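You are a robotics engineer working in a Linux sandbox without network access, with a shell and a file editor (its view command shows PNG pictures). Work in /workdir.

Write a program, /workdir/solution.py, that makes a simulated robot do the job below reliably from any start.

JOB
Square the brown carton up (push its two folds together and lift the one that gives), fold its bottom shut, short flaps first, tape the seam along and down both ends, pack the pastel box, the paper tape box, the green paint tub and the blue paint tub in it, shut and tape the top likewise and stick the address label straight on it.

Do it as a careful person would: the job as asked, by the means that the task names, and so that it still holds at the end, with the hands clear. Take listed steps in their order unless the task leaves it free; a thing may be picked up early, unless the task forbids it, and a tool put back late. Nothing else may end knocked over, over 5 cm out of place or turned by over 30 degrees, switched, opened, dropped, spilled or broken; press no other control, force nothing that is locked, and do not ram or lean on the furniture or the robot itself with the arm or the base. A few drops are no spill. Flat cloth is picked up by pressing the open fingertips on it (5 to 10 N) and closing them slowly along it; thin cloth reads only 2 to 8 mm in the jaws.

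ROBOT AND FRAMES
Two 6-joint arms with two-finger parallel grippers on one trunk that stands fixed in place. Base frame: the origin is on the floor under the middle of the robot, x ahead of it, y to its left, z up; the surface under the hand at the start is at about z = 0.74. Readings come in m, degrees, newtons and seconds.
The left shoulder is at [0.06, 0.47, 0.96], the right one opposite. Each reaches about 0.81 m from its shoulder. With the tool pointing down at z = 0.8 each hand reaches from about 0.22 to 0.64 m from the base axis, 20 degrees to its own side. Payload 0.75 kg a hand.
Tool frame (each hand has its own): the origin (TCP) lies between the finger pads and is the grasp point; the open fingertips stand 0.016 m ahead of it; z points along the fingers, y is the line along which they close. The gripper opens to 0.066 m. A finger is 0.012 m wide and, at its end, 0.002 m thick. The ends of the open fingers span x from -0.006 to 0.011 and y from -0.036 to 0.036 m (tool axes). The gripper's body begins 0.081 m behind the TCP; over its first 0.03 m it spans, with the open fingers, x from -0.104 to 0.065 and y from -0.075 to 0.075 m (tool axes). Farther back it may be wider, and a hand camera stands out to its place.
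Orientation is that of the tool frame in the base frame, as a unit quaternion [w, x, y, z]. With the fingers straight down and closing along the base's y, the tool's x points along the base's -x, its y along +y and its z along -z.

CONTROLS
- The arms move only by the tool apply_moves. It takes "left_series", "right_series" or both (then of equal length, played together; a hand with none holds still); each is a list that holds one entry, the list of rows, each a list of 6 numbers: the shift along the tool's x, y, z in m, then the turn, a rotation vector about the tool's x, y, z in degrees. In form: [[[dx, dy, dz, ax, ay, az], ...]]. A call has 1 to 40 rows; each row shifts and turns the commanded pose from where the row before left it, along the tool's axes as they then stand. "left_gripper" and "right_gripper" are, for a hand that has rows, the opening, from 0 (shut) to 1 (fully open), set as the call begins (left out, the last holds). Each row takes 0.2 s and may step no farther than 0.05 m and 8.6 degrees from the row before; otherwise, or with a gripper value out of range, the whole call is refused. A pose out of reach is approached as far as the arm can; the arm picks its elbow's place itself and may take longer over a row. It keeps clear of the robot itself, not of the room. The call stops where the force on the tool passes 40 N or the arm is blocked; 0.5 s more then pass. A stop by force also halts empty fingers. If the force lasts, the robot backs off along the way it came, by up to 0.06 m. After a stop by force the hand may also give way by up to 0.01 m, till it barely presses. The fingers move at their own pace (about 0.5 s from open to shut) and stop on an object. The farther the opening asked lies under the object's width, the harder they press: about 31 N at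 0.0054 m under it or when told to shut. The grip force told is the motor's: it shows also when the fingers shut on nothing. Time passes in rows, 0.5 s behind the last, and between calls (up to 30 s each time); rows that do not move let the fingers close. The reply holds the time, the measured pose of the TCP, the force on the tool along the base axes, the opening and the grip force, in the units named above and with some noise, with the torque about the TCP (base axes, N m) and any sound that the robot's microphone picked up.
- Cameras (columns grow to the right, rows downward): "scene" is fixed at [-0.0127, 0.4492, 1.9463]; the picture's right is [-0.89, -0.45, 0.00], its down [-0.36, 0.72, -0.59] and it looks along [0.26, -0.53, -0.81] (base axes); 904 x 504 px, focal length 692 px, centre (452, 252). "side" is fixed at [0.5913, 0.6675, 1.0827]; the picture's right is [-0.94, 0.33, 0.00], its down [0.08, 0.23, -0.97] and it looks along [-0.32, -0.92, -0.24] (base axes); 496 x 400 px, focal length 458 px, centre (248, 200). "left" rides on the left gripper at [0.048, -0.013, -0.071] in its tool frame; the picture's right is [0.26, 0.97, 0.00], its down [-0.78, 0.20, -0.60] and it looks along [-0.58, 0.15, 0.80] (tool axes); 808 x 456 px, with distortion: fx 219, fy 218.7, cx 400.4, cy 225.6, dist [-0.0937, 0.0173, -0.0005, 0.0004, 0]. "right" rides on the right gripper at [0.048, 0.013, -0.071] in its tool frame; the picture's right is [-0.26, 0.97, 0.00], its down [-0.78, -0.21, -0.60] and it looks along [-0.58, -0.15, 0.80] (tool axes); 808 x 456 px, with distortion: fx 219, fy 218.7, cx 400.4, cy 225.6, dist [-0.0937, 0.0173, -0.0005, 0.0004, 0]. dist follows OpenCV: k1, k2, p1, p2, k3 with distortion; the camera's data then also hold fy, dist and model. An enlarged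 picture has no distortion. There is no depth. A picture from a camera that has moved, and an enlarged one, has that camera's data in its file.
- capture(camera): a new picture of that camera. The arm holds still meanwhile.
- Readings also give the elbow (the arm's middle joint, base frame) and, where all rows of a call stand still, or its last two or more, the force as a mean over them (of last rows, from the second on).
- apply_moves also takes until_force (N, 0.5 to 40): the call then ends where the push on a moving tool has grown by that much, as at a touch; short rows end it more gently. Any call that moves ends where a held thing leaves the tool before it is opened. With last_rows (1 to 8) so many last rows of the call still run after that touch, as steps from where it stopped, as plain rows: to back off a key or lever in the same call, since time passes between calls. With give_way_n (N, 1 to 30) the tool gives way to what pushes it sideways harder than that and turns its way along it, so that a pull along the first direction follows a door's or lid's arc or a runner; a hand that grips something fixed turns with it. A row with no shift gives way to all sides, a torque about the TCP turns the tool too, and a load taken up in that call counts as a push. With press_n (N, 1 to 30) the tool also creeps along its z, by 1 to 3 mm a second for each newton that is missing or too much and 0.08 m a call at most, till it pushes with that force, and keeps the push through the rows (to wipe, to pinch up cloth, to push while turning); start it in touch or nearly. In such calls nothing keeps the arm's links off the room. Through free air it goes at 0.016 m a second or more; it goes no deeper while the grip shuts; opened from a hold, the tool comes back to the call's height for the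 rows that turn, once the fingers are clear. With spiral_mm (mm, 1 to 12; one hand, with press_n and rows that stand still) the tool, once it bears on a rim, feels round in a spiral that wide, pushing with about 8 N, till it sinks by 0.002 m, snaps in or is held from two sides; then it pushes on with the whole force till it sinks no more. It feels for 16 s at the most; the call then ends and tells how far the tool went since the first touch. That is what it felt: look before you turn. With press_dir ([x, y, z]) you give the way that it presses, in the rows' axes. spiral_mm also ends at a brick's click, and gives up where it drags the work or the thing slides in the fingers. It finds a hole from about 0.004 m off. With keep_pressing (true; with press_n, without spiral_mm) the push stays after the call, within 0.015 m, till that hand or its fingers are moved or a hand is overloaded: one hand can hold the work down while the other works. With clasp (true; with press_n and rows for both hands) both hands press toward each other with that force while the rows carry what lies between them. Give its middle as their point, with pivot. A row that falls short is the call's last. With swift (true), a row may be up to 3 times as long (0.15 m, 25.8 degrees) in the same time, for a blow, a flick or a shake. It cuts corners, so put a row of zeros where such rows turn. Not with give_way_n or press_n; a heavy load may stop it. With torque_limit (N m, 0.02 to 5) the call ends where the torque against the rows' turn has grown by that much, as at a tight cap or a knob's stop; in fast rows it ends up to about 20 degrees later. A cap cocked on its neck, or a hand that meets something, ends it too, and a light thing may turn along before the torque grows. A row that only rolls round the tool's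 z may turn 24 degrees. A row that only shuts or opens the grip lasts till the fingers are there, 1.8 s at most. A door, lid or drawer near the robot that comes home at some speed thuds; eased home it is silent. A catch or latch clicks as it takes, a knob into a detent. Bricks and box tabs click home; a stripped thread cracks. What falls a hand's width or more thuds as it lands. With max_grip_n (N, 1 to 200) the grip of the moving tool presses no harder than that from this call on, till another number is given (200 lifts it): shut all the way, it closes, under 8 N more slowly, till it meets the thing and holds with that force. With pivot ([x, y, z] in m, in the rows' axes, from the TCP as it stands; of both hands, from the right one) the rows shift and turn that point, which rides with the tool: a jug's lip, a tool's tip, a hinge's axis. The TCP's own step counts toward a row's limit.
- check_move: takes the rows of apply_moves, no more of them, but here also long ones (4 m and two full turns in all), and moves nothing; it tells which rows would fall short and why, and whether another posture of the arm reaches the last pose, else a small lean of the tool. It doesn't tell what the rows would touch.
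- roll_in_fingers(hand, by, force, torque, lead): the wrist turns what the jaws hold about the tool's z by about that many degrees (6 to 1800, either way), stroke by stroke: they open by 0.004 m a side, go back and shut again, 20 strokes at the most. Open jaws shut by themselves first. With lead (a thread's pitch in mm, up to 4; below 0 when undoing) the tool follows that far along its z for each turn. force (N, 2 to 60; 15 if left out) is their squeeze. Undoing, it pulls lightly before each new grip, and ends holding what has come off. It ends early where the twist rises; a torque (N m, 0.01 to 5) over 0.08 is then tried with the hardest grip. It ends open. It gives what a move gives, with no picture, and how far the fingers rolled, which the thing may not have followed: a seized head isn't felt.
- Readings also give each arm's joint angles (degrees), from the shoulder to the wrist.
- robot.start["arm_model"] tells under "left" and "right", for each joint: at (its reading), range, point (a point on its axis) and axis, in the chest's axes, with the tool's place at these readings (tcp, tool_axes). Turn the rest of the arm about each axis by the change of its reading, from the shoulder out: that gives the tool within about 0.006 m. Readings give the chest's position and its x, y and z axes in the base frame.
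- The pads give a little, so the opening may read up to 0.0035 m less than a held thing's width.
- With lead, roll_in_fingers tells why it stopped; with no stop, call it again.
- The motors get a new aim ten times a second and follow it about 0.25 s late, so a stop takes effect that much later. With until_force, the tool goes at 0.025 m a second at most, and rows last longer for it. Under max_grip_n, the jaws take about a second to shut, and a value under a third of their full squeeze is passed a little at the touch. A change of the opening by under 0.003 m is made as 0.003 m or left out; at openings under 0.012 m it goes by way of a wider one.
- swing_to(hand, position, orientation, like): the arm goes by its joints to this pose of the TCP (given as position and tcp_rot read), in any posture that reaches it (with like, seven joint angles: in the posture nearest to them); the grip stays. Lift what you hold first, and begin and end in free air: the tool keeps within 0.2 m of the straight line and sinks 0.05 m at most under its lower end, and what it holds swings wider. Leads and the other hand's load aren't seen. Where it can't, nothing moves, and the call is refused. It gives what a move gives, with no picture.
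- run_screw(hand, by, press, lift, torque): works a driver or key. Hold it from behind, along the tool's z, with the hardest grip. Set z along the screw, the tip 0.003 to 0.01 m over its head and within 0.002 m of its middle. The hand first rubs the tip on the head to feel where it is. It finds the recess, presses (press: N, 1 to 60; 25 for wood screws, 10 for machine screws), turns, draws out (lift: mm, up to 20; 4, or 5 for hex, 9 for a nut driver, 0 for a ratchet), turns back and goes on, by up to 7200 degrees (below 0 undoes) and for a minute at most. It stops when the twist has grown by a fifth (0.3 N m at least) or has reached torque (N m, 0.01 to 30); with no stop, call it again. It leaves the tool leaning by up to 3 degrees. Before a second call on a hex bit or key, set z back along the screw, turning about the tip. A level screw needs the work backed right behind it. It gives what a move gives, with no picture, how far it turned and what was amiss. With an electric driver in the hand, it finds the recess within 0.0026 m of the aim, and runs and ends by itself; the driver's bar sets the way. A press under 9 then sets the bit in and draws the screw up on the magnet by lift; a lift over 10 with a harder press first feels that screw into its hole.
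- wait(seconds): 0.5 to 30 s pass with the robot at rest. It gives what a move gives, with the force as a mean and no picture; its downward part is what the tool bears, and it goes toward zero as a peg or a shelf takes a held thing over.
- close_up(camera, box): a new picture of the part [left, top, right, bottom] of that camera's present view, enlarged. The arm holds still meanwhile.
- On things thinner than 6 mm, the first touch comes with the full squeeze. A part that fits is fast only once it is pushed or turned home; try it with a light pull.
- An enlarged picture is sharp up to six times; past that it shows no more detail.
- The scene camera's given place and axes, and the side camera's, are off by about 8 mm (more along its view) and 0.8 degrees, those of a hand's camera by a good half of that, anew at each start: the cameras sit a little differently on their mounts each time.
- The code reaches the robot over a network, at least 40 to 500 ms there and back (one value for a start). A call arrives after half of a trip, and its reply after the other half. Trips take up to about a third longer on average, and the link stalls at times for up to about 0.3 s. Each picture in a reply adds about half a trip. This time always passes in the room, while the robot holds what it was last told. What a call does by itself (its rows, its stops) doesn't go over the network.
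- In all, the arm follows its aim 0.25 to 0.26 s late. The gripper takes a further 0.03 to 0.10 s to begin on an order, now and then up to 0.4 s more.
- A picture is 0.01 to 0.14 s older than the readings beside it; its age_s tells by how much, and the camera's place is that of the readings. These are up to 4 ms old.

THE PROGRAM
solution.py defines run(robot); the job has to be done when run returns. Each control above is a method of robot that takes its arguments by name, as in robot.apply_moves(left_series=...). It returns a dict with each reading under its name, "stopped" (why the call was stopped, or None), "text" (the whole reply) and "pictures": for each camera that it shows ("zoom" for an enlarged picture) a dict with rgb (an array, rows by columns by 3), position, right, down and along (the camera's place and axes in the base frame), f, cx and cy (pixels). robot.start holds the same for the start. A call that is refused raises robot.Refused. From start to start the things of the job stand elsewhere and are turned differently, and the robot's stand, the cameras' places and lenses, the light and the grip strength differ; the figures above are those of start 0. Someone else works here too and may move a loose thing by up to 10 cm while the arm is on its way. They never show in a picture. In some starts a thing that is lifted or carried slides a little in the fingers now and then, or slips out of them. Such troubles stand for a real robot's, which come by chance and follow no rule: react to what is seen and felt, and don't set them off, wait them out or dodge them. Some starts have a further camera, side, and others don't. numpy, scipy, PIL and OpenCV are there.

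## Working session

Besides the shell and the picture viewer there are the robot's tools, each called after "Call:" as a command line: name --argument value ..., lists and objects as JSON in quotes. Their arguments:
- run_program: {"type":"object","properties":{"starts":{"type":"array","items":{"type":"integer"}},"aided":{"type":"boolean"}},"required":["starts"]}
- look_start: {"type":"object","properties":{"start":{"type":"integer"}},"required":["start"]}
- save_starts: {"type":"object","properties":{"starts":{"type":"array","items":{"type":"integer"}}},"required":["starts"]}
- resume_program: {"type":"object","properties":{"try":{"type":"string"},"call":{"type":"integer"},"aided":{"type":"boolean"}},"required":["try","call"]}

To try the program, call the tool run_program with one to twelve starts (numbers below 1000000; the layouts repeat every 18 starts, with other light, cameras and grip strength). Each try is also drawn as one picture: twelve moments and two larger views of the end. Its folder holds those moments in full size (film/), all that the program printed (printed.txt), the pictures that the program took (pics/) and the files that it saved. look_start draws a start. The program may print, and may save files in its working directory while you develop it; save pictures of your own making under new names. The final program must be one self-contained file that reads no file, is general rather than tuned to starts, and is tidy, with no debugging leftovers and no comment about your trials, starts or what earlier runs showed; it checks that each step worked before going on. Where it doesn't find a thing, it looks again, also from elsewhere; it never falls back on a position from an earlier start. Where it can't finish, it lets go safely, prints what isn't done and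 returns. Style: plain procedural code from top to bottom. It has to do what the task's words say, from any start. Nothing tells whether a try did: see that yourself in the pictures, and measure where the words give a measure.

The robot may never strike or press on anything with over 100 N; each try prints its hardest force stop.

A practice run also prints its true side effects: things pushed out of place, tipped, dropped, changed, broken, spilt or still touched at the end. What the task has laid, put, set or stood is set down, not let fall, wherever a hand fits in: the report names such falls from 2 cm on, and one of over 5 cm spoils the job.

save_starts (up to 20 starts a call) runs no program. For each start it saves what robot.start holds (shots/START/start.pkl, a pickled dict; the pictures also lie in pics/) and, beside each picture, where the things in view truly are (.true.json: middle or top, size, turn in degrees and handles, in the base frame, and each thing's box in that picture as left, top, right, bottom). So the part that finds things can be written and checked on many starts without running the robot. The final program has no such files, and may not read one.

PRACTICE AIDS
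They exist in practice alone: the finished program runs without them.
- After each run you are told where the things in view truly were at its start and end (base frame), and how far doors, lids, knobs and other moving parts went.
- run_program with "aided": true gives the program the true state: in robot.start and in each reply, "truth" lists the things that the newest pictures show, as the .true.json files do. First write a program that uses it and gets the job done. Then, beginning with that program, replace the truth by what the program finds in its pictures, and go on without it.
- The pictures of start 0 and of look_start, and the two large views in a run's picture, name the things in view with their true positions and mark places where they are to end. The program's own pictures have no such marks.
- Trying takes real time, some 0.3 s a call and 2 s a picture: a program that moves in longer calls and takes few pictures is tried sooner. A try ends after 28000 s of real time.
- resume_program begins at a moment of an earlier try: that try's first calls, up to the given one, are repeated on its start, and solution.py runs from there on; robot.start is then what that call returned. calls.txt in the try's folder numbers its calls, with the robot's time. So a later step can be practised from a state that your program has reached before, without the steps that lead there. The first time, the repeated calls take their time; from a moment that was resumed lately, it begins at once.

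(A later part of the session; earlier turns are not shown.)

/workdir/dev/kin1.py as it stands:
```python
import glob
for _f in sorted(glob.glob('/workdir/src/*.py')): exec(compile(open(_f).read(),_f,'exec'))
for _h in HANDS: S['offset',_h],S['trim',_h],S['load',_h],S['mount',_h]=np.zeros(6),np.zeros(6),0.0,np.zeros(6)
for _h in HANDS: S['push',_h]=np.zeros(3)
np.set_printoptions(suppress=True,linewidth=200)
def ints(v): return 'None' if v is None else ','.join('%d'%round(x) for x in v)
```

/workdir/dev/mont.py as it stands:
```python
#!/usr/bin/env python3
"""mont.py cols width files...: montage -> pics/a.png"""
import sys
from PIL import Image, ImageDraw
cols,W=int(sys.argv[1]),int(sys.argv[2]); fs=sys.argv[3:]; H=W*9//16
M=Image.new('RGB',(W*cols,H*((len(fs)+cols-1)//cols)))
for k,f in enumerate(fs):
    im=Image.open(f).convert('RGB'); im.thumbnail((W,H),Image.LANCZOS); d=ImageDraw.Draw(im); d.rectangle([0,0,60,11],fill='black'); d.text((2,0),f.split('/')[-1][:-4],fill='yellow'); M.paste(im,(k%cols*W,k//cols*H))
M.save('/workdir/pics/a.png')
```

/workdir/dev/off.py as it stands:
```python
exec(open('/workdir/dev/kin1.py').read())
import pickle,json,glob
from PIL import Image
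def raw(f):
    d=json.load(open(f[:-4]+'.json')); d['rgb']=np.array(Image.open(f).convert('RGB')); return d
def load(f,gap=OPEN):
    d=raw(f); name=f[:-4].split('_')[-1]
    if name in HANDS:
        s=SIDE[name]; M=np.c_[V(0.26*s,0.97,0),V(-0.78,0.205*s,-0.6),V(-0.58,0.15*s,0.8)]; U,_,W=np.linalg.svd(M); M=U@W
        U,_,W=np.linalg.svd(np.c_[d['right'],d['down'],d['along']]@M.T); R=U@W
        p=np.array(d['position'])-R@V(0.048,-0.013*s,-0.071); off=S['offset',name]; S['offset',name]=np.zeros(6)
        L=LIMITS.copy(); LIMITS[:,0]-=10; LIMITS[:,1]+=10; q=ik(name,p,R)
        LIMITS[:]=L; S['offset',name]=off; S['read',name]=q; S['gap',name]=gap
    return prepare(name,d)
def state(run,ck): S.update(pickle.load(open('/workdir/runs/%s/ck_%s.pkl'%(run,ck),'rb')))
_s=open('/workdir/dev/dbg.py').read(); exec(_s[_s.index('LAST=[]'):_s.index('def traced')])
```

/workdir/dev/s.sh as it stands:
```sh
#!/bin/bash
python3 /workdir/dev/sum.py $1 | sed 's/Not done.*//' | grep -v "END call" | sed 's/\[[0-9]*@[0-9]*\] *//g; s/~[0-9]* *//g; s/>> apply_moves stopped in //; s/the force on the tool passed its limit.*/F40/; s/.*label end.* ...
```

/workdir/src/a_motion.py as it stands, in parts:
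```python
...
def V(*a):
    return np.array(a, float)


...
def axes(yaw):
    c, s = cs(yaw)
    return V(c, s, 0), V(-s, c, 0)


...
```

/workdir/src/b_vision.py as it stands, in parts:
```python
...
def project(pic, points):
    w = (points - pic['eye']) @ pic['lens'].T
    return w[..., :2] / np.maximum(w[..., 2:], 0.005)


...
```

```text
truly, at the start (base frame, m): brown carton middle [0.368, -0.282, 0.742], turned -90.0 degrees; pastel box middle [0.387, -0.045, 0.75], turned 12.0 degrees; brown carton inside top [0.324, -0.281, 0.813], turned -90.0 degrees; paper tape box middle [0.386, 0.098, 0.755], turned -176.0 degrees; green paint tub middle [0.268, -0.007, 0.76], turned -143.0 degrees; blue paint tub middle [0.279, 0.07, 0.76], turned 83.0 degrees; address label middle [0.504, 0.0, 0.815], turned -91.0 degrees; green brush pen cap middle [0.267, 0.19, 0.768], turned -90.0 degrees; label feeder middle [0.542, -0.001, 0.777], turned -91.0 degrees; pillar knob middle [0.472, 0.2, 0.765], turned -90.0 degrees; orange brush pen cap middle [0.267, 0.23, 0.768], turned -90.0 degrees; brown carton back wall middle [0.368, -0.422, 0.751], turned to 178.0 degrees (shut 90.0, open 0.0); brown carton back top flap middle [0.454, -0.422, 0.751], turned to 0.0 degrees (shut 90.0, open 0.0); pillar middle [0.532, 0.2, 0.78], turned -90.0 degrees; brown carton front top flap middle [0.455, -0.282, 0.742], turned to 0.0 degrees (shut 90.0, open 0.0); brown carton left top flap middle [0.451, -0.252, 0.748], turned to 0.0 degrees (shut 90.0, open 0.0)
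truly, at the end (base frame, m): brown carton middle [0.312, -0.191, 0.793], turned 152.0 degrees; pastel box middle [0.404, -0.14, 0.757], turned 61.0 degrees; brown carton inside top [0.345, -0.127, 0.748], turned 152.0 degrees; paper tape box middle [0.35, -0.11, 0.759], turned 63.0 degrees; green paint tub middle [0.36, -0.088, 0.794], turned 166.0 degrees; blue paint tub middle [0.338, -0.132, 0.794], turned 27.0 degrees; address label middle [0.357, -0.097, 0.845], turned -118.0 degrees; red brush pen cap middle [0.267, 0.35, 0.768], turned -90.0 degrees; blue brush pen cap middle [0.267, 0.31, 0.768], turned -90.0 degrees; brown carton front top flap middle [0.329, -0.159, 0.843], turned to 90.3 degrees (shut 90.0, open 0.0); pink brush pen cap middle [0.267, 0.27, 0.768], turned -90.0 degrees; pen deck middle [0.357, 0.31, 0.756], turned -90.0 degrees; cap board middle [0.267, 0.31, 0.751], turned -90.0 degrees; orange brush pen cap middle [0.267, 0.23, 0.768], turned -90.0 degrees; deck rest middle [0.357, 0.31, 0.746], turned -90.0 degrees; brown carton left top flap middle [0.401, -0.158, 0.836], turned to 95.8 degrees (shut 90.0, open 0.0)
truly, parts that move: brown carton back wall turns from 90 (shut) to 0 (open) degrees: 178 at the start, 47.9 to 178 on the way, 92.8 at the end; brown carton back top flap turns from 90 (shut) to 0 (open) degrees: 0 at the start, -80.8 to 90.5 on the way, 90.4 at the end; brown carton front top flap turns from 90 (shut) to 0 (open) degrees: 0 at the start, -80.3 to 90.5 on the way, 90.3 at the end; brown carton left top flap turns from 90 (shut) to 0 (open) degrees: 0 at the start, 0 to 161.6 on the way, 95.8 at the end; brown carton back bottom flap turns from 90 (shut) to 0 (open) degrees: 0 at the start, 0 to 90.6 on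 the way, 90 at the end; brown carton left wall turns from 90 (shut) to 0 (open) degrees: 2 at the start, 2 to 132.1 on the way, 87.2 at the end; brown carton left bottom flap turns from 90 (shut) to 0 (open) degrees: 0 at the start, 0 to 162.7 on the way, 89.7 at the end; brown carton front bottom flap turns from 90 (shut) to 0 (open) degrees: 0 at the start, -0.5 to 90.6 on the way, 89.9 at the end

start 146: the program ran to its end; ended at 1801 s after 630 calls; force stops 0; side effects: none; picture: runs/101_start146/film.png
truly, at the start (base frame, m): brown carton middle [0.47, -0.119, 0.742], turned -89.0 degrees; pastel box middle [0.483, 0.031, 0.75], turned -7.0 degrees; brown carton inside top [0.425, -0.12, 0.813], turned -89.0 degrees; paper tape box middle [0.33, 0.202, 0.755], turned -151.0 degrees; green paint tub middle [0.322, 0.088, 0.76], turned -79.0 degrees; blue paint tub middle [0.501, 0.202, 0.76], turned 74.0 degrees; address label middle [0.595, 0.096, 0.815], turned -61.0 degrees; brown carton left bottom flap middle [0.387, -0.09, 0.748], turned to 0.0 degrees (shut 90.0, open 0.0); brown carton front bottom flap middle [0.383, -0.12, 0.742], turned to 0.0 degrees (shut 90.0, open 0.0); green brush pen cap middle [0.317, 0.34, 0.768], turned -90.0 degrees; brown carton back bottom flap middle [0.385, -0.26, 0.751], turned to 0.0 degrees (shut 90.0, open 0.0); brown carton left wall middle [0.469, -0.089, 0.748], turned to 2.0 degrees (shut 90.0, open 0.0); orange brush pen cap middle [0.317, 0.38, 0.768], turned -90.0 degrees; brown carton back wall middle [0.472, -0.259, 0.751], turned to 178.0 degrees (shut 90.0, open 0.0); label feeder middle [0.628, 0.114, 0.777], turned -61.0 degrees; pink brush pen cap middle [0.317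, 0.42, 0.768], turned -90.0 degrees
truly, at the end (base frame, m): brown carton middle [0.307, -0.207, 0.792], turned 152.0 degrees; pastel box middle [0.396, -0.156, 0.757], turned -114.0 degrees; brown carton inside top [0.34, -0.143, 0.748], turned 152.0 degrees; paper tape box middle [0.34, -0.128, 0.759], turned 62.0 degrees; green paint tub middle [0.352, -0.105, 0.794], turned -141.0 degrees; blue paint tub middle [0.33, -0.148, 0.794], turned -12.0 degrees; address label middle [0.352, -0.115, 0.845], turned -118.0 degrees; green brush pen cap middle [0.317, 0.34, 0.768], turned -90.0 degrees; orange brush pen cap middle [0.317, 0.38, 0.768], turned -90.0 degrees; brown carton front top flap middle [0.323, -0.175, 0.843], turned to 90.3 degrees (shut 90.0, open 0.0); pink brush pen cap middle [0.317, 0.42, 0.768], turned -90.0 degrees; brown carton left top flap middle [0.396, -0.174, 0.833], turned to 99.8 degrees (shut 90.0, open 0.0); cap board middle [0.317, 0.46, 0.751], turned -90.0 degrees; pen deck middle [0.407, 0.46, 0.756], turned -90.0 degrees; brown carton back top flap middle [0.351, -0.108, 0.843], turned to 90.6 degrees (shut 90.0, open 0.0); brown carton right top flap middle [0.279, -0.109, 0.833], turned to 100.5 degrees (shut 90.0, open 0.0)
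truly, parts that move: brown carton left bottom flap turns from 90 (shut) to 0 (open) degrees: 0 at the start, 0 to 161.4 on the way, 89.7 at the end; brown carton front bottom flap turns from 90 (shut) to 0 (open) degrees: 0 at the start, -0.4 to 90.5 on the way, 90 at the end; brown carton back bottom flap turns from 90 (shut) to 0 (open) degrees: 0 at the start, 0 to 90.6 on the way, 90 at the end; brown carton left wall turns from 90 (shut) to 0 (open) degrees: 2 at the start, 2 to 133.3 on the way, 87.3 at the end; brown carton back wall turns from 90 (shut) to 0 (open) degrees: 178 at the start, 46.7 to 178 on the way, 92.7 at the end; brown carton back top flap turns from 90 (shut) to 0 (open) degrees: 0 at the start, -81.9 to 90.6 on the way, 90.6 at the end; brown carton front top flap turns from 90 (shut) to 0 (open) degrees: 0 at the start, -80.5 to 90.6 on the way, 90.3 at the end; brown carton right bottom flap turns from 90 (shut) to 0 (open) degrees: -0 at the start, -0 to 163.2 on the way, 96.4 at the end

start 149: the program ran to its end; ended at 1669 s after 641 calls; force stops 0; side effects: none; picture: runs/101_start149/film.png
truly, at the start (base frame, m): brown carton middle [0.459, -0.106, 0.742], turned -103.0 degrees; pastel box middle [0.271, 0.054, 0.75], turned -2.0 degrees; brown carton inside top [0.416, -0.096, 0.813], turned -103.0 degrees; paper tape box middle [0.287, 0.154, 0.755], turned 148.0 degrees; green paint tub middle [0.391, 0.163, 0.76], turned -173.0 degrees; blue paint tub middle [0.401, 0.232, 0.76], turned -157.0 degrees; address label middle [0.564, 0.133, 0.815], turned -94.0 degrees; green brush pen cap middle [0.267, 0.34, 0.768], turned -90.0 degrees; brown carton left bottom flap middle [0.386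, -0.058, 0.748], turned to 0.0 degrees (shut 90.0, open 0.0); brown carton front bottom flap middle [0.375, -0.086, 0.742], turned to 0.0 degrees (shut 90.0, open 0.0); pillar knob middle [0.472, 0.35, 0.765], turned -90.0 degrees; brown carton back bottom flap middle [0.343, -0.222, 0.751], turned to 0.0 degrees (shut 90.0, open 0.0); orange brush pen cap middle [0.267, 0.38, 0.768], turned -90.0 degrees; brown carton left wall middle [0.466, -0.077, 0.748], turned to 2.0 degrees (shut 90.0, open 0.0); pillar middle [0.532, 0.35, 0.78], turned -90.0 degrees; brown carton back wall middle [0.427, -0.242, 0.751], turned to 178.0 degrees (shut 90.0, open 0.0)
truly, at the end (base frame, m): brown carton middle [0.307, -0.19, 0.793], turned 152.0 degrees; pastel box middle [0.399, -0.137, 0.757], turned -117.0 degrees; brown carton inside top [0.341, -0.127, 0.748], turned 152.0 degrees; paper tape box middle [0.344, -0.109, 0.759], turned 62.0 degrees; green paint tub middle [0.356, -0.087, 0.794], turned 98.0 degrees; blue paint tub middle [0.334, -0.129, 0.794], turned 120.0 degrees; address label middle [0.356, -0.097, 0.845], turned -118.0 degrees; orange brush pen cap middle [0.267, 0.38, 0.768], turned -90.0 degrees; green brush pen cap middle [0.267, 0.34, 0.768], turned -90.0 degrees; brown carton front top flap middle [0.324, -0.159, 0.843], turned to 90.4 degrees (shut 90.0, open 0.0); pink brush pen cap middle [0.267, 0.42, 0.768], turned -90.0 degrees; blue brush pen cap middle [0.267, 0.46, 0.768], turned -90.0 degrees; brown carton left top flap middle [0.396, -0.158, 0.833], turned to 100.6 degrees (shut 90.0, open 0.0); red brush pen cap middle [0.267, 0.5, 0.768], turned -90.0 degrees; pen deck middle [0.357, 0.46, 0.756], turned -90.0 degrees; cap board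 middle [0.267, 0.46, 0.751], turned -90.0 degrees
truly, parts that move: brown carton left bottom flap turns from 90 (shut) to 0 (open) degrees: 0 at the start, 0 to 164.1 on the way, 89.7 at the end; brown carton front bottom flap turns from 90 (shut) to 0 (open) degrees: 0 at the start, 0 to 90.6 on the way, 89.9 at the end; brown carton back bottom flap turns from 90 (shut) to 0 (open) degrees: 0 at the start, 0 to 90.5 on the way, 90 at the end; brown carton left wall turns from 90 (shut) to 0 (open) degrees: 2 at the start, 2 to 133.1 on the way, 87.2 at the end; brown carton back wall turns from 90 (shut) to 0 (open) degrees: 178 at the start, 46.9 to 178 on the way, 92.8 at the end; brown carton back top flap turns from 90 (shut) to 0 (open) degrees: 0 at the start, -79.8 to 90.6 on the way, 90.6 at the end; brown carton front top flap turns from 90 (shut) to 0 (open) degrees: 0 at the start, -81.1 to 90.6 on the way, 90.4 at the end; brown carton right bottom flap turns from 90 (shut) to 0 (open) degrees: -0 at the start, -0 to 161.4 on the way, 91.6 at the end
```

```bash
cd /workdir; dev/s.sh 101; awk '/== 5/,/== 6/' runs/101_start137/log.txt | grep -v "see_hang -> True" | cut -c1-150 | head -40
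```

```text
 101_start118 short(l98 r99 l0 r0) R R R RR RR R RR R RR RR R R S tapeTrue short(l90 r96 l100 r100) R R R RR RR R RR R !561 see_hang -> False RR RR R RSR S tapeTrue   label -1,37,53 -1 
 101_start124 short(l101 r93 l0 r0) R R R RR RR R RR RR R RR R R S tapeTrue short(l90 r? l92 r98) R R R RR R RR R RR RR R R RSR S tapeTrue   label 9,36,53 1 
 101_start127 !70 grasp [left, blue paint tub] False short(l98 r94 l0 r0) R R R RR RR R RR RR R RR R R S tapeTrue !375 find_gun [0] False     379 row 15 (right hand): the arm was blocked; the commanded pose is now the measured one      383 row 7 (right hand): the arm was blocked; the commanded pose is now the measured one      387 row 7 (right hand): F40      Stopped, as the right arm is held up on its way to [ 0.212 -0.547 0.987]  label 119,240,-46 23 
 101_start129 short(l101 r101 l0 r0) R R R RR RR R RR RR R RR R R S tapeTrue short(l90 r98 l97 r98) R R R RR R RR R RR RR R R RSR S tapeTrue   label 10,34,53 1 
 101_start134 short(l100 r102 l0 r0) R R R RR RR R RR RR R RR R R S tapeTrue short(l90 r99 l101 r101) R R R RR R RR R RR RR R R RSR S tapeTrue   label 6,33,53 -1 
 101_start137 short(l102 r96 l0 r0) !304 see_hang -> False !309 see_hang -> False     Stopped, as the right arm has no way to [ 0.537 -0.182 1.147]  label 107,205,-46 19 
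 101_start138 short(l100 r100 l0 r0) R R R RR R R RR R RR R R R S tapeTrue short(l90 r? l97 r98) R R R R RR R RR RR R RR R RSR S tapeTrue   label -8,30,53 -1 
 101_start139     159 row 3 (right hand): F40  short(l96 r98 l0 r0) R R R RR RR R RR R RR RR R R S tapeTrue short(l90 r? l100 r99) R R R RR R RR R RR R RR R RSR S tapeTrue   label 5,30,53 -1 
 101_start143     175 row 5 (left hand): F40      177 >> swing_to stopped (left hand): F40  short(l103 r94 l0 r0) RR R RR RR R RR RR R RR R R S tapeTrue short(l90 r? l99 r105) RR R R RR R RR R RR RR R R RSR S tapeTrue   label -5,34,53 -1 
 101_start144 short(l99 r100 l0 r0) R R R RR RR R RR RR R RR R R S tapeTrue short(l90 r97 l96 r95) R R R R RR RR R R R RR R R S tapeTrue   label 2,38,53 1 
 101_start146 short(l98 r99 l1 r1) R R R RR R R RR R RR R R R R S tapeTrue short(l90 r96 l100 r101) R R R RR R RR R RR RR R R RSR S tapeTrue   label 5,30,53 -1 
 101_start149 !55 grasp [left, green paint tub] False short(l99 r95 l0 r0) R R R RR RR R RR RR R RR R R S tapeTrue short(l90 r92 l101 r101) R R R RR R RR R RR R RR R RSR S tapeTrue   label 0,35,53 0 

== 5 tape the bottom
 279   match tape gun 0.69 371,-610,10 err -7,-7,0
 289   fit 0.81 -56,-17 -0.0 51.6
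        hang -56,-15,-7 51.6
 292   fit 0.80 313,-124 -16.3 88.2 54.7 52.9
 292 see_carton 95 52 -> [54.677, 52.892]
 298 >> apply_moves stopped in row 6 (right hand): the held thing left the tool; the commanded pose is now the measured 
 303    roll 130,-45,110 - lag 0,3,2 g 0.0 
 304   fit 0.00 -56,-15 -0.0 51.6
 304 see_hang -> False
        hang -56,-15,-7 51.6
 304    roll 130,-45,110 - lag 0,3,2 g 0.0 
 308    roll 90,-31,110 - lag 0,0,-4 g 0.0 
 308    roll 86,-29,110 - lag 0,0,-4 g 0.0 
 308    roll 82,-27,110 - lag 0,0,-4 g 0.0 
 308    roll 78,-25,110 - lag 0,0,-4 g 0.0 
 308    roll 74,-23,110 - lag 0,0,-4 g 0.0 
 308    roll 70,-21,110 - lag 0,0,-4 g 0.0 
 308    roll 70,-3,110 - lag 0,0,-4 g 0.0 
 308    roll 70,13,110 - lag 0,0,-4 g 0.0 
 308    roll 86,26,95 - lag 0,0,-4 g 0.0 
 309   fit 0.00 -56,-15 -0.0 51.6
 309 see_hang -> False
        hang -56,-15,-7 51.6
 309    roll 86,26,95 - lag 0,0,-4 g 0.0 
Stopped, as the right arm has no way to [ 0.537 -0.182  1.147]. Not done: tape the bottom; turn the carton over; open its top wide; pack the goods; fo
 322   label end 473,43,815 yaw -87.0 tilt 0 [0.814, 0.816] in tool -273,-237,237 on box 107,205,-46 19 gap 65.80 lag -4,1,-1
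       T pastel box 13,42,843 yaw 89.0 tilt 0 [0.833, 0.853]
       T paper tape box 94,42,848 yaw 91.0 tilt 0 [0.833, 0.863]
       T green paint tub 16,-69,853 yaw 165.0 tilt 0 [0.833, 0.874]
       T blue paint tub 99,-75,853 yaw 158.0 tilt 0 [0.833, 0.874]
END call 322 t 796
```

```bash
cd /workdir && awk '/== 5/,/== 6/' runs/101_start127/log.txt | grep -v "see_hang -> True" | cut -c1-150 | grep -v "   roll [-0-9]*,1[0-2]," | head -70
```

```text
== 5 tape the bottom
 310   match tape gun 0.67 375,-469,24 err 1,1,1
 317   fit 0.75 -60,-16 -0.0 50.9
        hang -60,-15,-6 50.9
 320   fit 0.81 311,-124 -16.2 87.2 55.3 57.7
 320 see_carton 95 52 -> [55.325, 57.717]
 328    roll 130,-45,110 - lag 1,0,-1 g 21.7 true 133,-5,-49 pry 0 sw -1 box 0,5
 329   fit 0.52 -59,-15 -0.0 50.6
        hang -59,-15,-5 50.6
 330    roll 130,-45,110 - lag 1,0,-4 g 21.7 true 133,-6,-53 pry 1 sw -1 box 0,5
 332    roll 90,-31,110 R lag 9,-4,1 g 22.0 true 117,-9,-44 pry 4 sw -1 box 0,5
 333    roll 90,-13,110 R lag 8,-5,0 g 22.0 true 117,-11,-27 pry 4 sw -1 box 0,4
 334    roll 90,3,110 R lag 8,-4,0 g 22.0 true 118,-11,-11 pry 4 sw -1 box -1,4
 335    roll 86,26,95 - lag 1,0,0 g 21.7 true 94,-4,20 pry 2 sw -1 box 0,5
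 336   fit 0.59 -60,-17 -0.0 51.6
        hang -60,-15,-7 51.6
 337    roll 86,26,95 - lag 0,1,0 g 21.7 true 95,-6,22 pry 2 sw -0 box 0,5
 354    roll -135,-14,36 - lag 0,-2,-1 g 21.7 true -135,-9,-20 pry 0 sw 1 box 0,2
 355   fit 0.60 -62,-15 -0.0 50.4
        hang -62,-15,-6 50.4
 356    roll -135,-14,36 - lag 0,-1,1 g 21.7 true -137,-4,-18 pry 0 sw -0 box 0,2
 357    roll -106,-19,36 - lag -2,-1,-1 g 21.7 true -115,-3,-29 pry -1 sw -0 box 0,2
 358    roll -102,-16,36 - lag -3,-1,-1 g 22.0 true -115,-3,-30 pry -2 sw -0 box 0,2
 359    roll -98,-13,36 R lag -2,-2,-1 g 22.0 true -115,-2,-28 pry -3 sw -1 box 2,1
 360    roll -96,-38,36 R lag -4,-2,-2 g 22.0 true -116,-2,-55 pry -3 sw -1 box 2,1
 361 >> apply_moves  heard: snap
 361    roll -96,-38,44 S lag -2,-2,-1 g 22.0 true -116,-1,-52 pry -3 sw -0 box 2,0
 362    roll -150,-33,44 - lag 0,0,1 g 22.0 true -163,-1,-42 pry -3 sw -1 box 2,0
 366 lay_tape -> True
       B taped 313,-125,861 yaw -16 tilt 90 lw 87.3 | B l98 r94 f90 b90 | T l? r? f? b1
       gun in tool 46,-13,45 tilt 92 [0.978, 1.309]
 367 >> apply_moves stopped in row 25 (right hand): the held thing left the tool; the commanded pose is now the measured heard: thud
 375   match tape gun 0.22 245,-488,60 err 15,-5,-18
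 375 !! find_gun [0] False
 378   match tape gun 0.21 242,-490,60 err 12,-6,-18
 379 >> apply_moves stopped in row 15 (right hand): the arm was blocked; the commanded pose is now the measured one
 383 >> apply_moves stopped in row 7 (right hand): the arm was blocked; the commanded pose is now the measured one
 387 >> apply_moves stopped in row 7 (right hand): the force on the tool passed its limit at 42 N (the readings are from
Stopped, as the right arm is held up on its way to [ 0.212 -0.547  0.987]. Not done: tape the bottom; turn the carton over; open its top wide; pack th
 393   label end 492,73,815 yaw -83.0 tilt 0 [0.814, 0.816] in tool -278,-202,236 on box 119,240,-46 23 gap 66.10 lag 0,-1,-1
       T pastel box 21,41,843 yaw -93.0 tilt 0 [0.833, 0.853]
       T paper tape box 106,42,848 yaw 90.0 tilt 0 [0.833, 0.863]
       T green paint tub 26,-66,853 yaw 1.0 tilt 0 [0.833, 0.874]
       T blue paint tub 104,-70,853 yaw 62.0 tilt 0 [0.833, 0.874]
END call 393 t 1004
```

```bash
cd /workdir && rm -f pics/a.png; ls runs/101_start137/film runs/101_start127/film | tr '\n' ' '; python3 dev/mont.py 3 520 $(ls runs/101_start137/film/*.png | tail -3) $(ls runs/101_start127/film/*.png | tail -1) $(ls runs/101_start127/pics/*_right.png | tail -2) $(ls runs/101_start137/pics/*_right.png | tail -3)
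```

```text
runs/101_start127/film: 00_0s.png 01_51s.png 02_95s.png 03_151s.png 04_213s.png 05_331s.png 06_413s.png 07_572s.png 08_667s.png 09_778s.png 10_864s.png 11_1005s.png  runs/101_start137/film: 00_0s.png 01_29s.png 02_89s.png 03_123s.png 04_176s.png 05_245s.png 06_346s.png 07_464s.png 08_531s.png 09_603s.png 10_718s.png 11_797s.png 
```

View /workdir/pics/a.png

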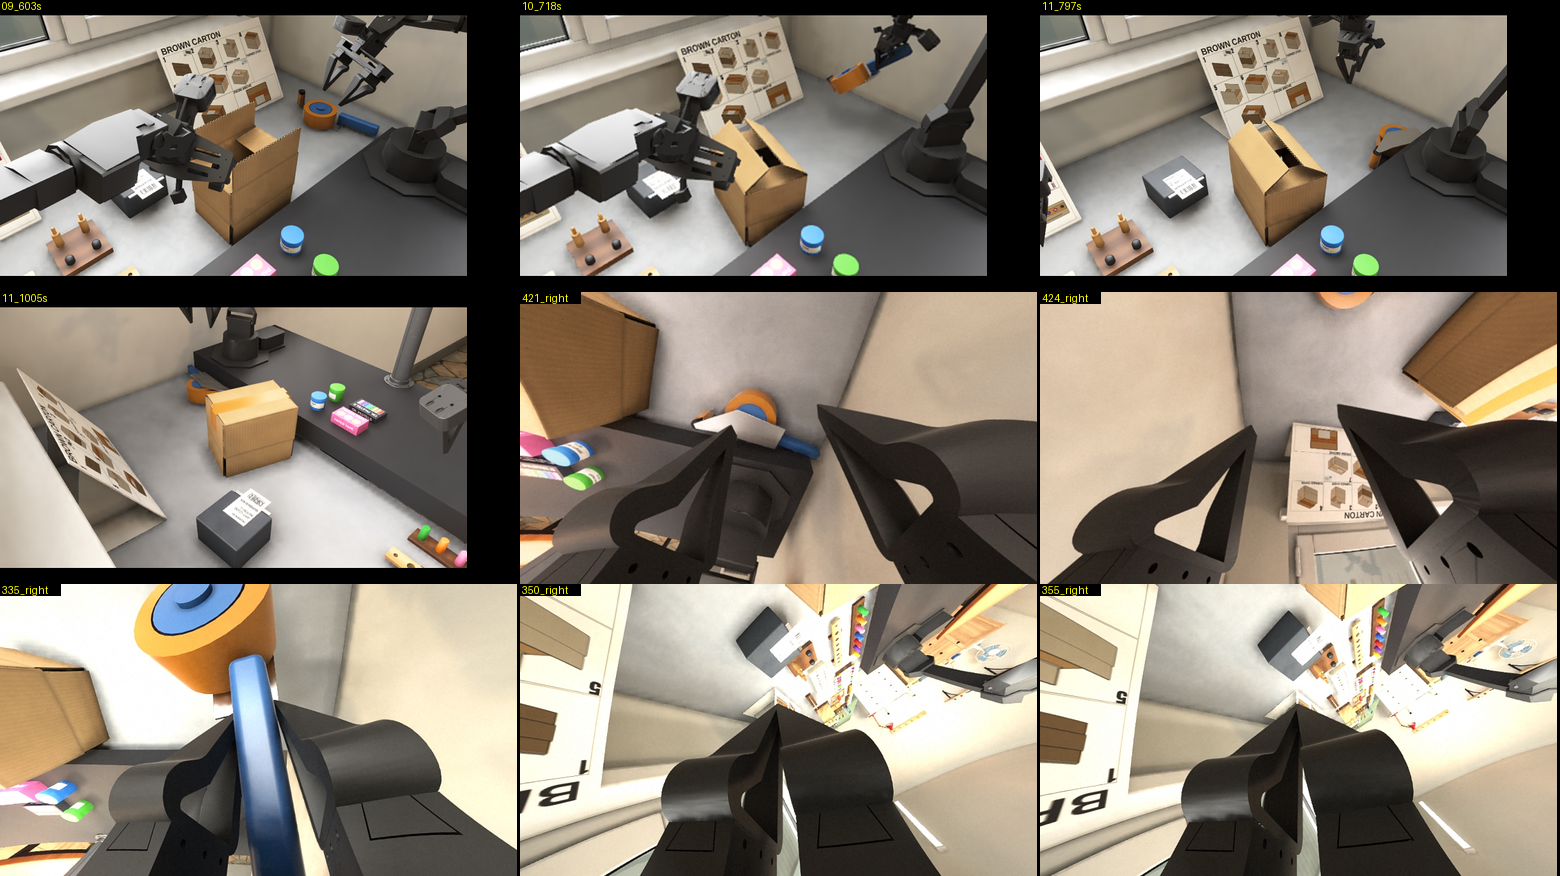

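```bash
cd /workdir
cat > dev/fg.py <<'E'
exec(open('/workdir/dev/off.py').read())
ims=[]
def show(run,f,at,gap=0.06):
    state(run,'1'); pic=load('/workdir/runs/%s/pics/%s.png'%(run,f),gap); u,v=axes(at[2])
    a,b=np.meshgrid(np.arange(-0.17,0.17,0.0006),np.arange(-0.09,0.09,0.0006))
    uv=np.float32(project(pic,V(*at[:2],0.792)+a[...,None]*u-b[...,None]*v))
    im=np.clip(cv2.remap(pic['rgb'],uv,None,cv2.INTER_LINEAR),0,255).astype(np.uint8).copy()
    for k in range(-16,17,2): cv2.line(im,(int((k/100+0.17)/0.0006),0),(int((k/100+0.17)/0.0006),8 if k else 300),(255,0,0),1)
    for k in range(-8,9,2): cv2.line(im,(0,int((k/100+0.09)/0.0006)),(8 if k else 600,int((k/100+0.09)/0.0006)),(255,0,0),1)
    ims.append(im)
show('101_start127','421_right',V(0.233,-0.483,78))
show('101_start127',sorted(glob.glob('/workdir/runs/101_start127/pics/*_scene.png'))[-1].split('/')[-1][:-4],V(0.233,-0.483,78))
cv2.imwrite('/workdir/pics/a.png',np.hstack(ims)[...,::-1])
E
rm -f pics/a.png; python3 dev/fg.py; sed -n 366,376p runs/101_start127/calls.txt; sed -n 297,304p runs/101_start137/calls.txt
```

```text
366 949.9 s apply_moves
367 956.1 s apply_moves
368 957.4 s wait
369 958.3 s swing_to
370 959.2 s swing_to
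371 961.8 s apply_moves
372 963.7 s apply_moves
373 965.8 s apply_moves
374 967.9 s apply_moves
375 968.1 s capture
376 968.9 s capture
297 733.3 s apply_moves
298 735.6 s apply_moves
299 736.7 s wait
300 737.5 s swing_to
301 738.3 s swing_to
302 746.9 s apply_moves
303 751.3 s apply_moves
304 751.4 s capture
```

View /workdir/pics/a.png

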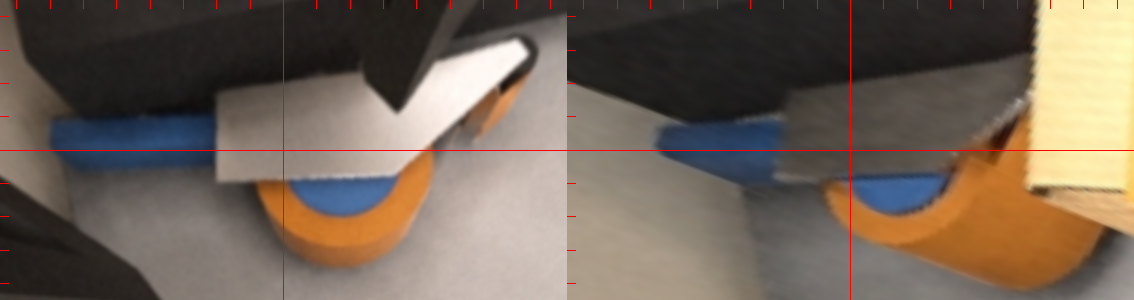

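```bash
cd /workdir && wc -l src/*.py && cat src/f_tape.py
```

```text
  312 src/a_motion.py
  335 src/b_vision.py
  284 src/c_goods.py
  131 src/d_square.py
  213 src/e_carton.py
  251 src/f_tape.py
  141 src/g_pack.py
   42 src/h_run.py
 1709 total
# ------------------------------------------------------------------- taping

# In the gun's own axes: its roller, its nose, the middle of its roll, and where the handle is taken.
ROLLER, NOSE, ROLL, HANDLE = V(0.1415, -0.051, 0), V(0.153, -0.015, -0.029), V(0.037, 0.010, 0), V(-0.055, -0.015, -0.002)
HANDLE_WIDTH = 0.0227
# How far from the carton's middle the roller touches an end wall, and for each end: its side, the gun's lean,
# how much the roller sinks as it is pressed in, and how far it is pressed in at most.
END = 0.1156
FAR, NEAR = (1, 110, 0.5, 0.044), (-1, 36, 0.7, 0.03)


def gun_way():
    """The gun's yaw, or the nearest that keeps the wrist's last joint off its limit while the gun is taken."""
    x, y, yaw = S['seen', 'tape gun']
    return max(yaw, heading(V(x, y, 0) + rot(Z, yaw) @ HANDLE - shoulder('right')) + 8 - S['offset', 'right'][5])


def find_gun(attempt):
    """Look for the gun, from afar unless its place is known, and then from above its handle."""
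    if attempt or ('seen', 'tape gun') not in S:
        pics = [picture('scene'), look_at('right', V(0.42, -0.5, TABLE), 0.3, 25 * (attempt % 3), 10)]
        S['seen', 'tape gun'] = match(pics, 'tape gun', TABLE, (0.22, -0.72), (0.62, -0.28), TOPS['tape gun'][3], 0.004)[1]
    for _ in range(3):
        x, y, yaw = S['seen', 'tape gun']
        if not spot([look_at('right', V(x, y, TABLE + 0.05) - 0.03 * axes(yaw)[0], 0.2, gun_way() + 4, 10, 180)], 'tape gun'):
            return False
        if np.linalg.norm(S['seen', 'tape gun'][:2] - (x, y)) < 0.03:
            return True
    return False


def see_hang(reaches):
    """Where the fingers hold the gun and how far it has swung in them, from the outline of its roll. False if it isn't made out."""
    pic, (p, R), (held, swung) = picture('right'), S['at', 'right'], S['hang']

    def model(x):
        G = R @ aim(0, x[3], 180).T
        return posed([drum(ROLL, 0.053, 0.024)], p - G @ x[:3], G)

    x, share = fit([pic], model, [*held, swung], [0.008, 0.003, 0.003, 4], 'tan', reaches)
    seen = share > 0.35 and abs(x[3] - swung) < 10 and abs(x[0] - held[0]) < 0.015
    if seen:
        S['hang'] = V(x[0], HANDLE[1], x[2]), x[3]
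    return seen


def draw_gun_home():
    """Draw a gun that has fallen toward the wall back by its roll, to give the hand room at its handle."""
    turn = np.clip(wrap(S['seen', 'tape gun'][2] - S['gun home'][2]), -60, 60)
    hub = lambda at: V(*at[:2], TABLE + 0.057) + rot(Z, at[2]) @ ROLL
    rest('right')
    slide('right', (hub(S['seen', 'tape gun']), aim(turn, 10)), (hub(S['gun home']), aim(0, 10)), 12, 0.05)
    rest('right')
    S['seen', 'tape gun'] = S['gun home']


def take_gun():
    """Lift the gun with a light grip, so that it swings till its handle rests against the hand, and then hold it fast."""
    rise('right', 1.0)
    for attempt in range(8):
        if not find_gun(attempt // 2):
            continue
        if attempt < 3 and 'gun home' in S and S['seen', 'tape gun'][1] < S['gun home'][1] - 0.03:
            draw_gun_home()
            continue
        (x, y, yaw), way = S['seen', 'tape gun'], gun_way()
        p, R = V(x, y, TABLE + 0.029) + rot(Z, yaw) @ HANDLE, aim(way, 10, 180)
        swing('right', (p - 0.05 * R[:, 2], R), grip=0.06)
        settle('right')
        go('right', (p, R), step=0.012)
        if way > yaw:
            shift('right', -(0.026 + 0.0017 * (way - yaw)) * axes(yaw)[1], step=0.005)
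            shift('right', 0.008 * axes(yaw)[1])
        elif lag('right')[2] < 0.007:
            S.setdefault('gun home', V(x, y, yaw))
            go('right', grip=0, hold=5, max_grip_n=12)
        if holds('right', HANDLE_WIDTH):
            S['load', 'right'], S['hang'] = 0.35, (HANDLE, 50)
            go('right', *gun_arc(S['seen', 'tape gun'])[::-1], (p + 0.2 * Z, R), step=0.012)
            set_jaws(0, ['right'], max_grip_n=200)
            S['hang'] = HANDLE - V(0.005, 0, 0.005), 50
            if holds('right', HANDLE_WIDTH) and see_hang((40, 30, 18, 10, 5, 3)):
                return
            lay_gun()
        go('right', grip=0.06, hold=2)
        rise('right', 1.0)
    raise Failed('the tape gun could not be taken')


def gun_arc(at):
    """The hand's way down to the table when the gun's nose rests on it."""
    G, arm = rot(Z, at[2]), V(S['hang'][0][0], *HANDLE[1:]) - NOSE
    return [(V(*at[:2], TABLE + 0.029) + G @ (NOSE + rot(Y, angle) @ arm), aim(at[2], 10, 180)) for angle in range(40, -1, -8)]


def lay_gun():
    """Lay the gun back where it was, unless it is lost on the way."""
    arc = gun_arc(S['gun home'])
    p, R = arc[0]
    swing('right', (p + 0.08 * Z, R))
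    for way, grip in (([(p + 0.01 * Z, R)], 200), (arc, 15)):
        if holds('right', HANDLE_WIDTH):
            go('right', *way, step=0.012, max_grip_n=grip)
    S['load', 'right'], S['seen', 'tape gun'] = 0.0, S['gun home']
    go('right', grip=0.06, hold=2)
    shift('right', -0.1 * R[:, 2])


def put_gun_back():
    for attempt in range(4):
        if attempt:
            take_gun()
        lay_gun()
        if any(find_gun(k) for k in range(3)) and (np.abs(wrap(S['seen', 'tape gun'] - S['gun home'])) < (0.02, 0.02, 12)).all():
            return
    raise Failed('the tape gun could not be put back')


def gun_pose(along, up, lean, aside=0.0):
    """The hand's pose that has the roller so far along the seam and above the lid, the gun leaning so far from level."""
    c, _, u, v = frame()
    co, si = cs(lean)
    x, y = co * u - si * Z, si * u + co * Z
    G, (held, swung) = np.c_[x, y, np.cross(x, y)], S['hang']
    return c + along * u + aside * v + (LID + up) * Z + G @ (held - ROLLER), G @ aim(0, swung, 180)


def roll(*way):
    """Take the roller through places (along, up, lean), as long as the gun is held; gives the sounds that were heard."""
    before = len(S['heard'])
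    if holds('right', HANDLE_WIDTH):
        go('right', *[gun_pose(*at) for at in way], step=0.005, turn=2)
        S['roller'] = way[-1]
    return S['heard'][before:]


def sight(*way):
    """Bring the roller to a place in the air and put it right there, since the gun may have slid in the fingers."""
    roll(*way)
    see_hang((14, 8, 4, 3))
    roll(way[-1])
    settle('right')


def hold_lid(point, R, force):
    """Press the long flaps shut with the left hand."""
    swing('left', drawn_in('left', *put(point + 0.08 * Z, R, LOW)), grip=OPEN)
    settle('left')
    go('left', put(point, R, LOW), step=0.008)
    for share in (0.7, 1, 1.25):
        S['push', 'left'] = -share * force * Z
        go('left', hold=3)
        if share >= 1 and lag('left')[2] < 0.002:
            return


def let_lid():
    S['push', 'left'] = 0 * Z
    p, R = goal('left')
    go('left', drawn_in('left', p + 0.06 * Z, R), step=0.008)


def tape_wall(end, depths):
    """Roll over a stretch of an end wall, pressing ever farther in, till tape is heard to come off the roll.

    The gun yields in the fingers as it is pressed, and that lowers the roller; so the hand rises to make up for it."""
    side, lean, drop, most = end
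    while True:
        sounds = roll(*[(side * (END - S['into']), drop * S['into'] - depth, lean) for depth in depths])
        if sounds[-1:] == ['rip'] or S['into'] > most:
            return sounds[-1:] == ['rip']
        S['into'] += 0.004


def tape_far_end():
    """Start the strip low on the far wall and bring it up over the edge."""
    swing('right', gun_pose(0.13, 0.06, 100, -0.13))
    go('right', gun_pose(0.135, 0.0, 104, -0.06), gun_pose(0.13, -0.045, 110), step=0.012)
    S['roller'], S['into'] = (0.13, -0.045, 110), 0.026
    sight(S['roller'])
    started = [tape_wall(FAR, depths) for depths in ((0.054, 0.044), (0.032, 0.026))]
    S['heard'] = []
    tape_wall(FAR, (0.014, 0.01))
    sight((0.112, 0.006, 110), (0.108, 0.026, 104), (0.086, 0.026, 95))
    S['up'] = 0.012
    return any(started)


def tape_lid(*places):
    """Roll along the lid through places (along, lean). Where no tape comes off, go back and bear down lower."""
    for (last, was), (along, lean) in zip(places, places[1:]):
        for _ in range(3):
            S['push', 'right'] = -5 * Z
            sounds = roll((last, S['up'], was), (along, S['up'], lean))
            S['up'] = max(S['up'] + min(lag('right')[2], 0) - 0.003 * (not sounds), 0)
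            if sounds:
                break
            S['push', 'right'] = 0 * Z
            sight((along, 0.024, lean), (last, 0.024, was))
        if not sounds or 'snap' in S['heard']:
            return False
    return True


def tape_near_end():
    """Bring the strip over the edge and down the near wall, and tip the gun till its blade cuts."""
    roll((-0.112, S['up'], 48))
    S['push', 'right'] = 0 * Z
    sight((-0.122, 0.012, 46), (-0.135, 0.01, 42), (-0.135, -0.014, 36))
    S['into'] = 0.01
    whole = tape_wall(NEAR, (0.02, 0.026)) and 'snap' not in S['heard']
    S['into'] += 0.002
    tape_wall(NEAR, (0.044, 0.052))
    along, up, _ = S['roller']
    for lean in (44, 52, 60):
        if roll((along, up, lean))[-1:] == ['snap']:
            break
    roll((-0.15, up + 0.005, lean))
    return whole


def lay_tape():
    """Tape up the far end, along the seam and down the near end. True if that made one unbroken strip."""
    c, yaw, u, v = frame()
    top = c + LID * Z
    hold_lid(top - 0.06 * u, aim(yaw, 40), 18)
    whole = tape_far_end() and tape_lid((0.086, 93), (0.063, 87), (0.04, 82))
    if whole:
        let_lid()
        shift('left', 0.1 * v - 0.02 * u)
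        hold_lid(top + 0.056 * v, aim(yaw - 90, 50), 14)
        whole = tape_lid((0.04, 82), (0.012, 78), (-0.016, 73), (-0.044, 67), (-0.072, 58), (-0.1, 50)) and tape_near_end()
    S['push', 'right'] = 0 * Z
    along, _, lean = S['roller']
    go('right', gun_pose(along, 0.06, lean), step=0.015)
    let_lid()
    shift('left', 0.08 * v + 0.04 * Z)
    go('right', gun_pose(0, 0.08, 70), gun_pose(0.05, 0.08, 70, -0.12))
    return whole


def tape_seam():
    S.pop('gun home', None)
    for _ in range(4):
        take_gun()
        find_carton(95, 52, ('left',))
        whole = lay_tape()
        put_gun_back()
        if find_carton(95, 90).min() > 62 and whole:
            return
    raise Failed('the tape did not take')
```

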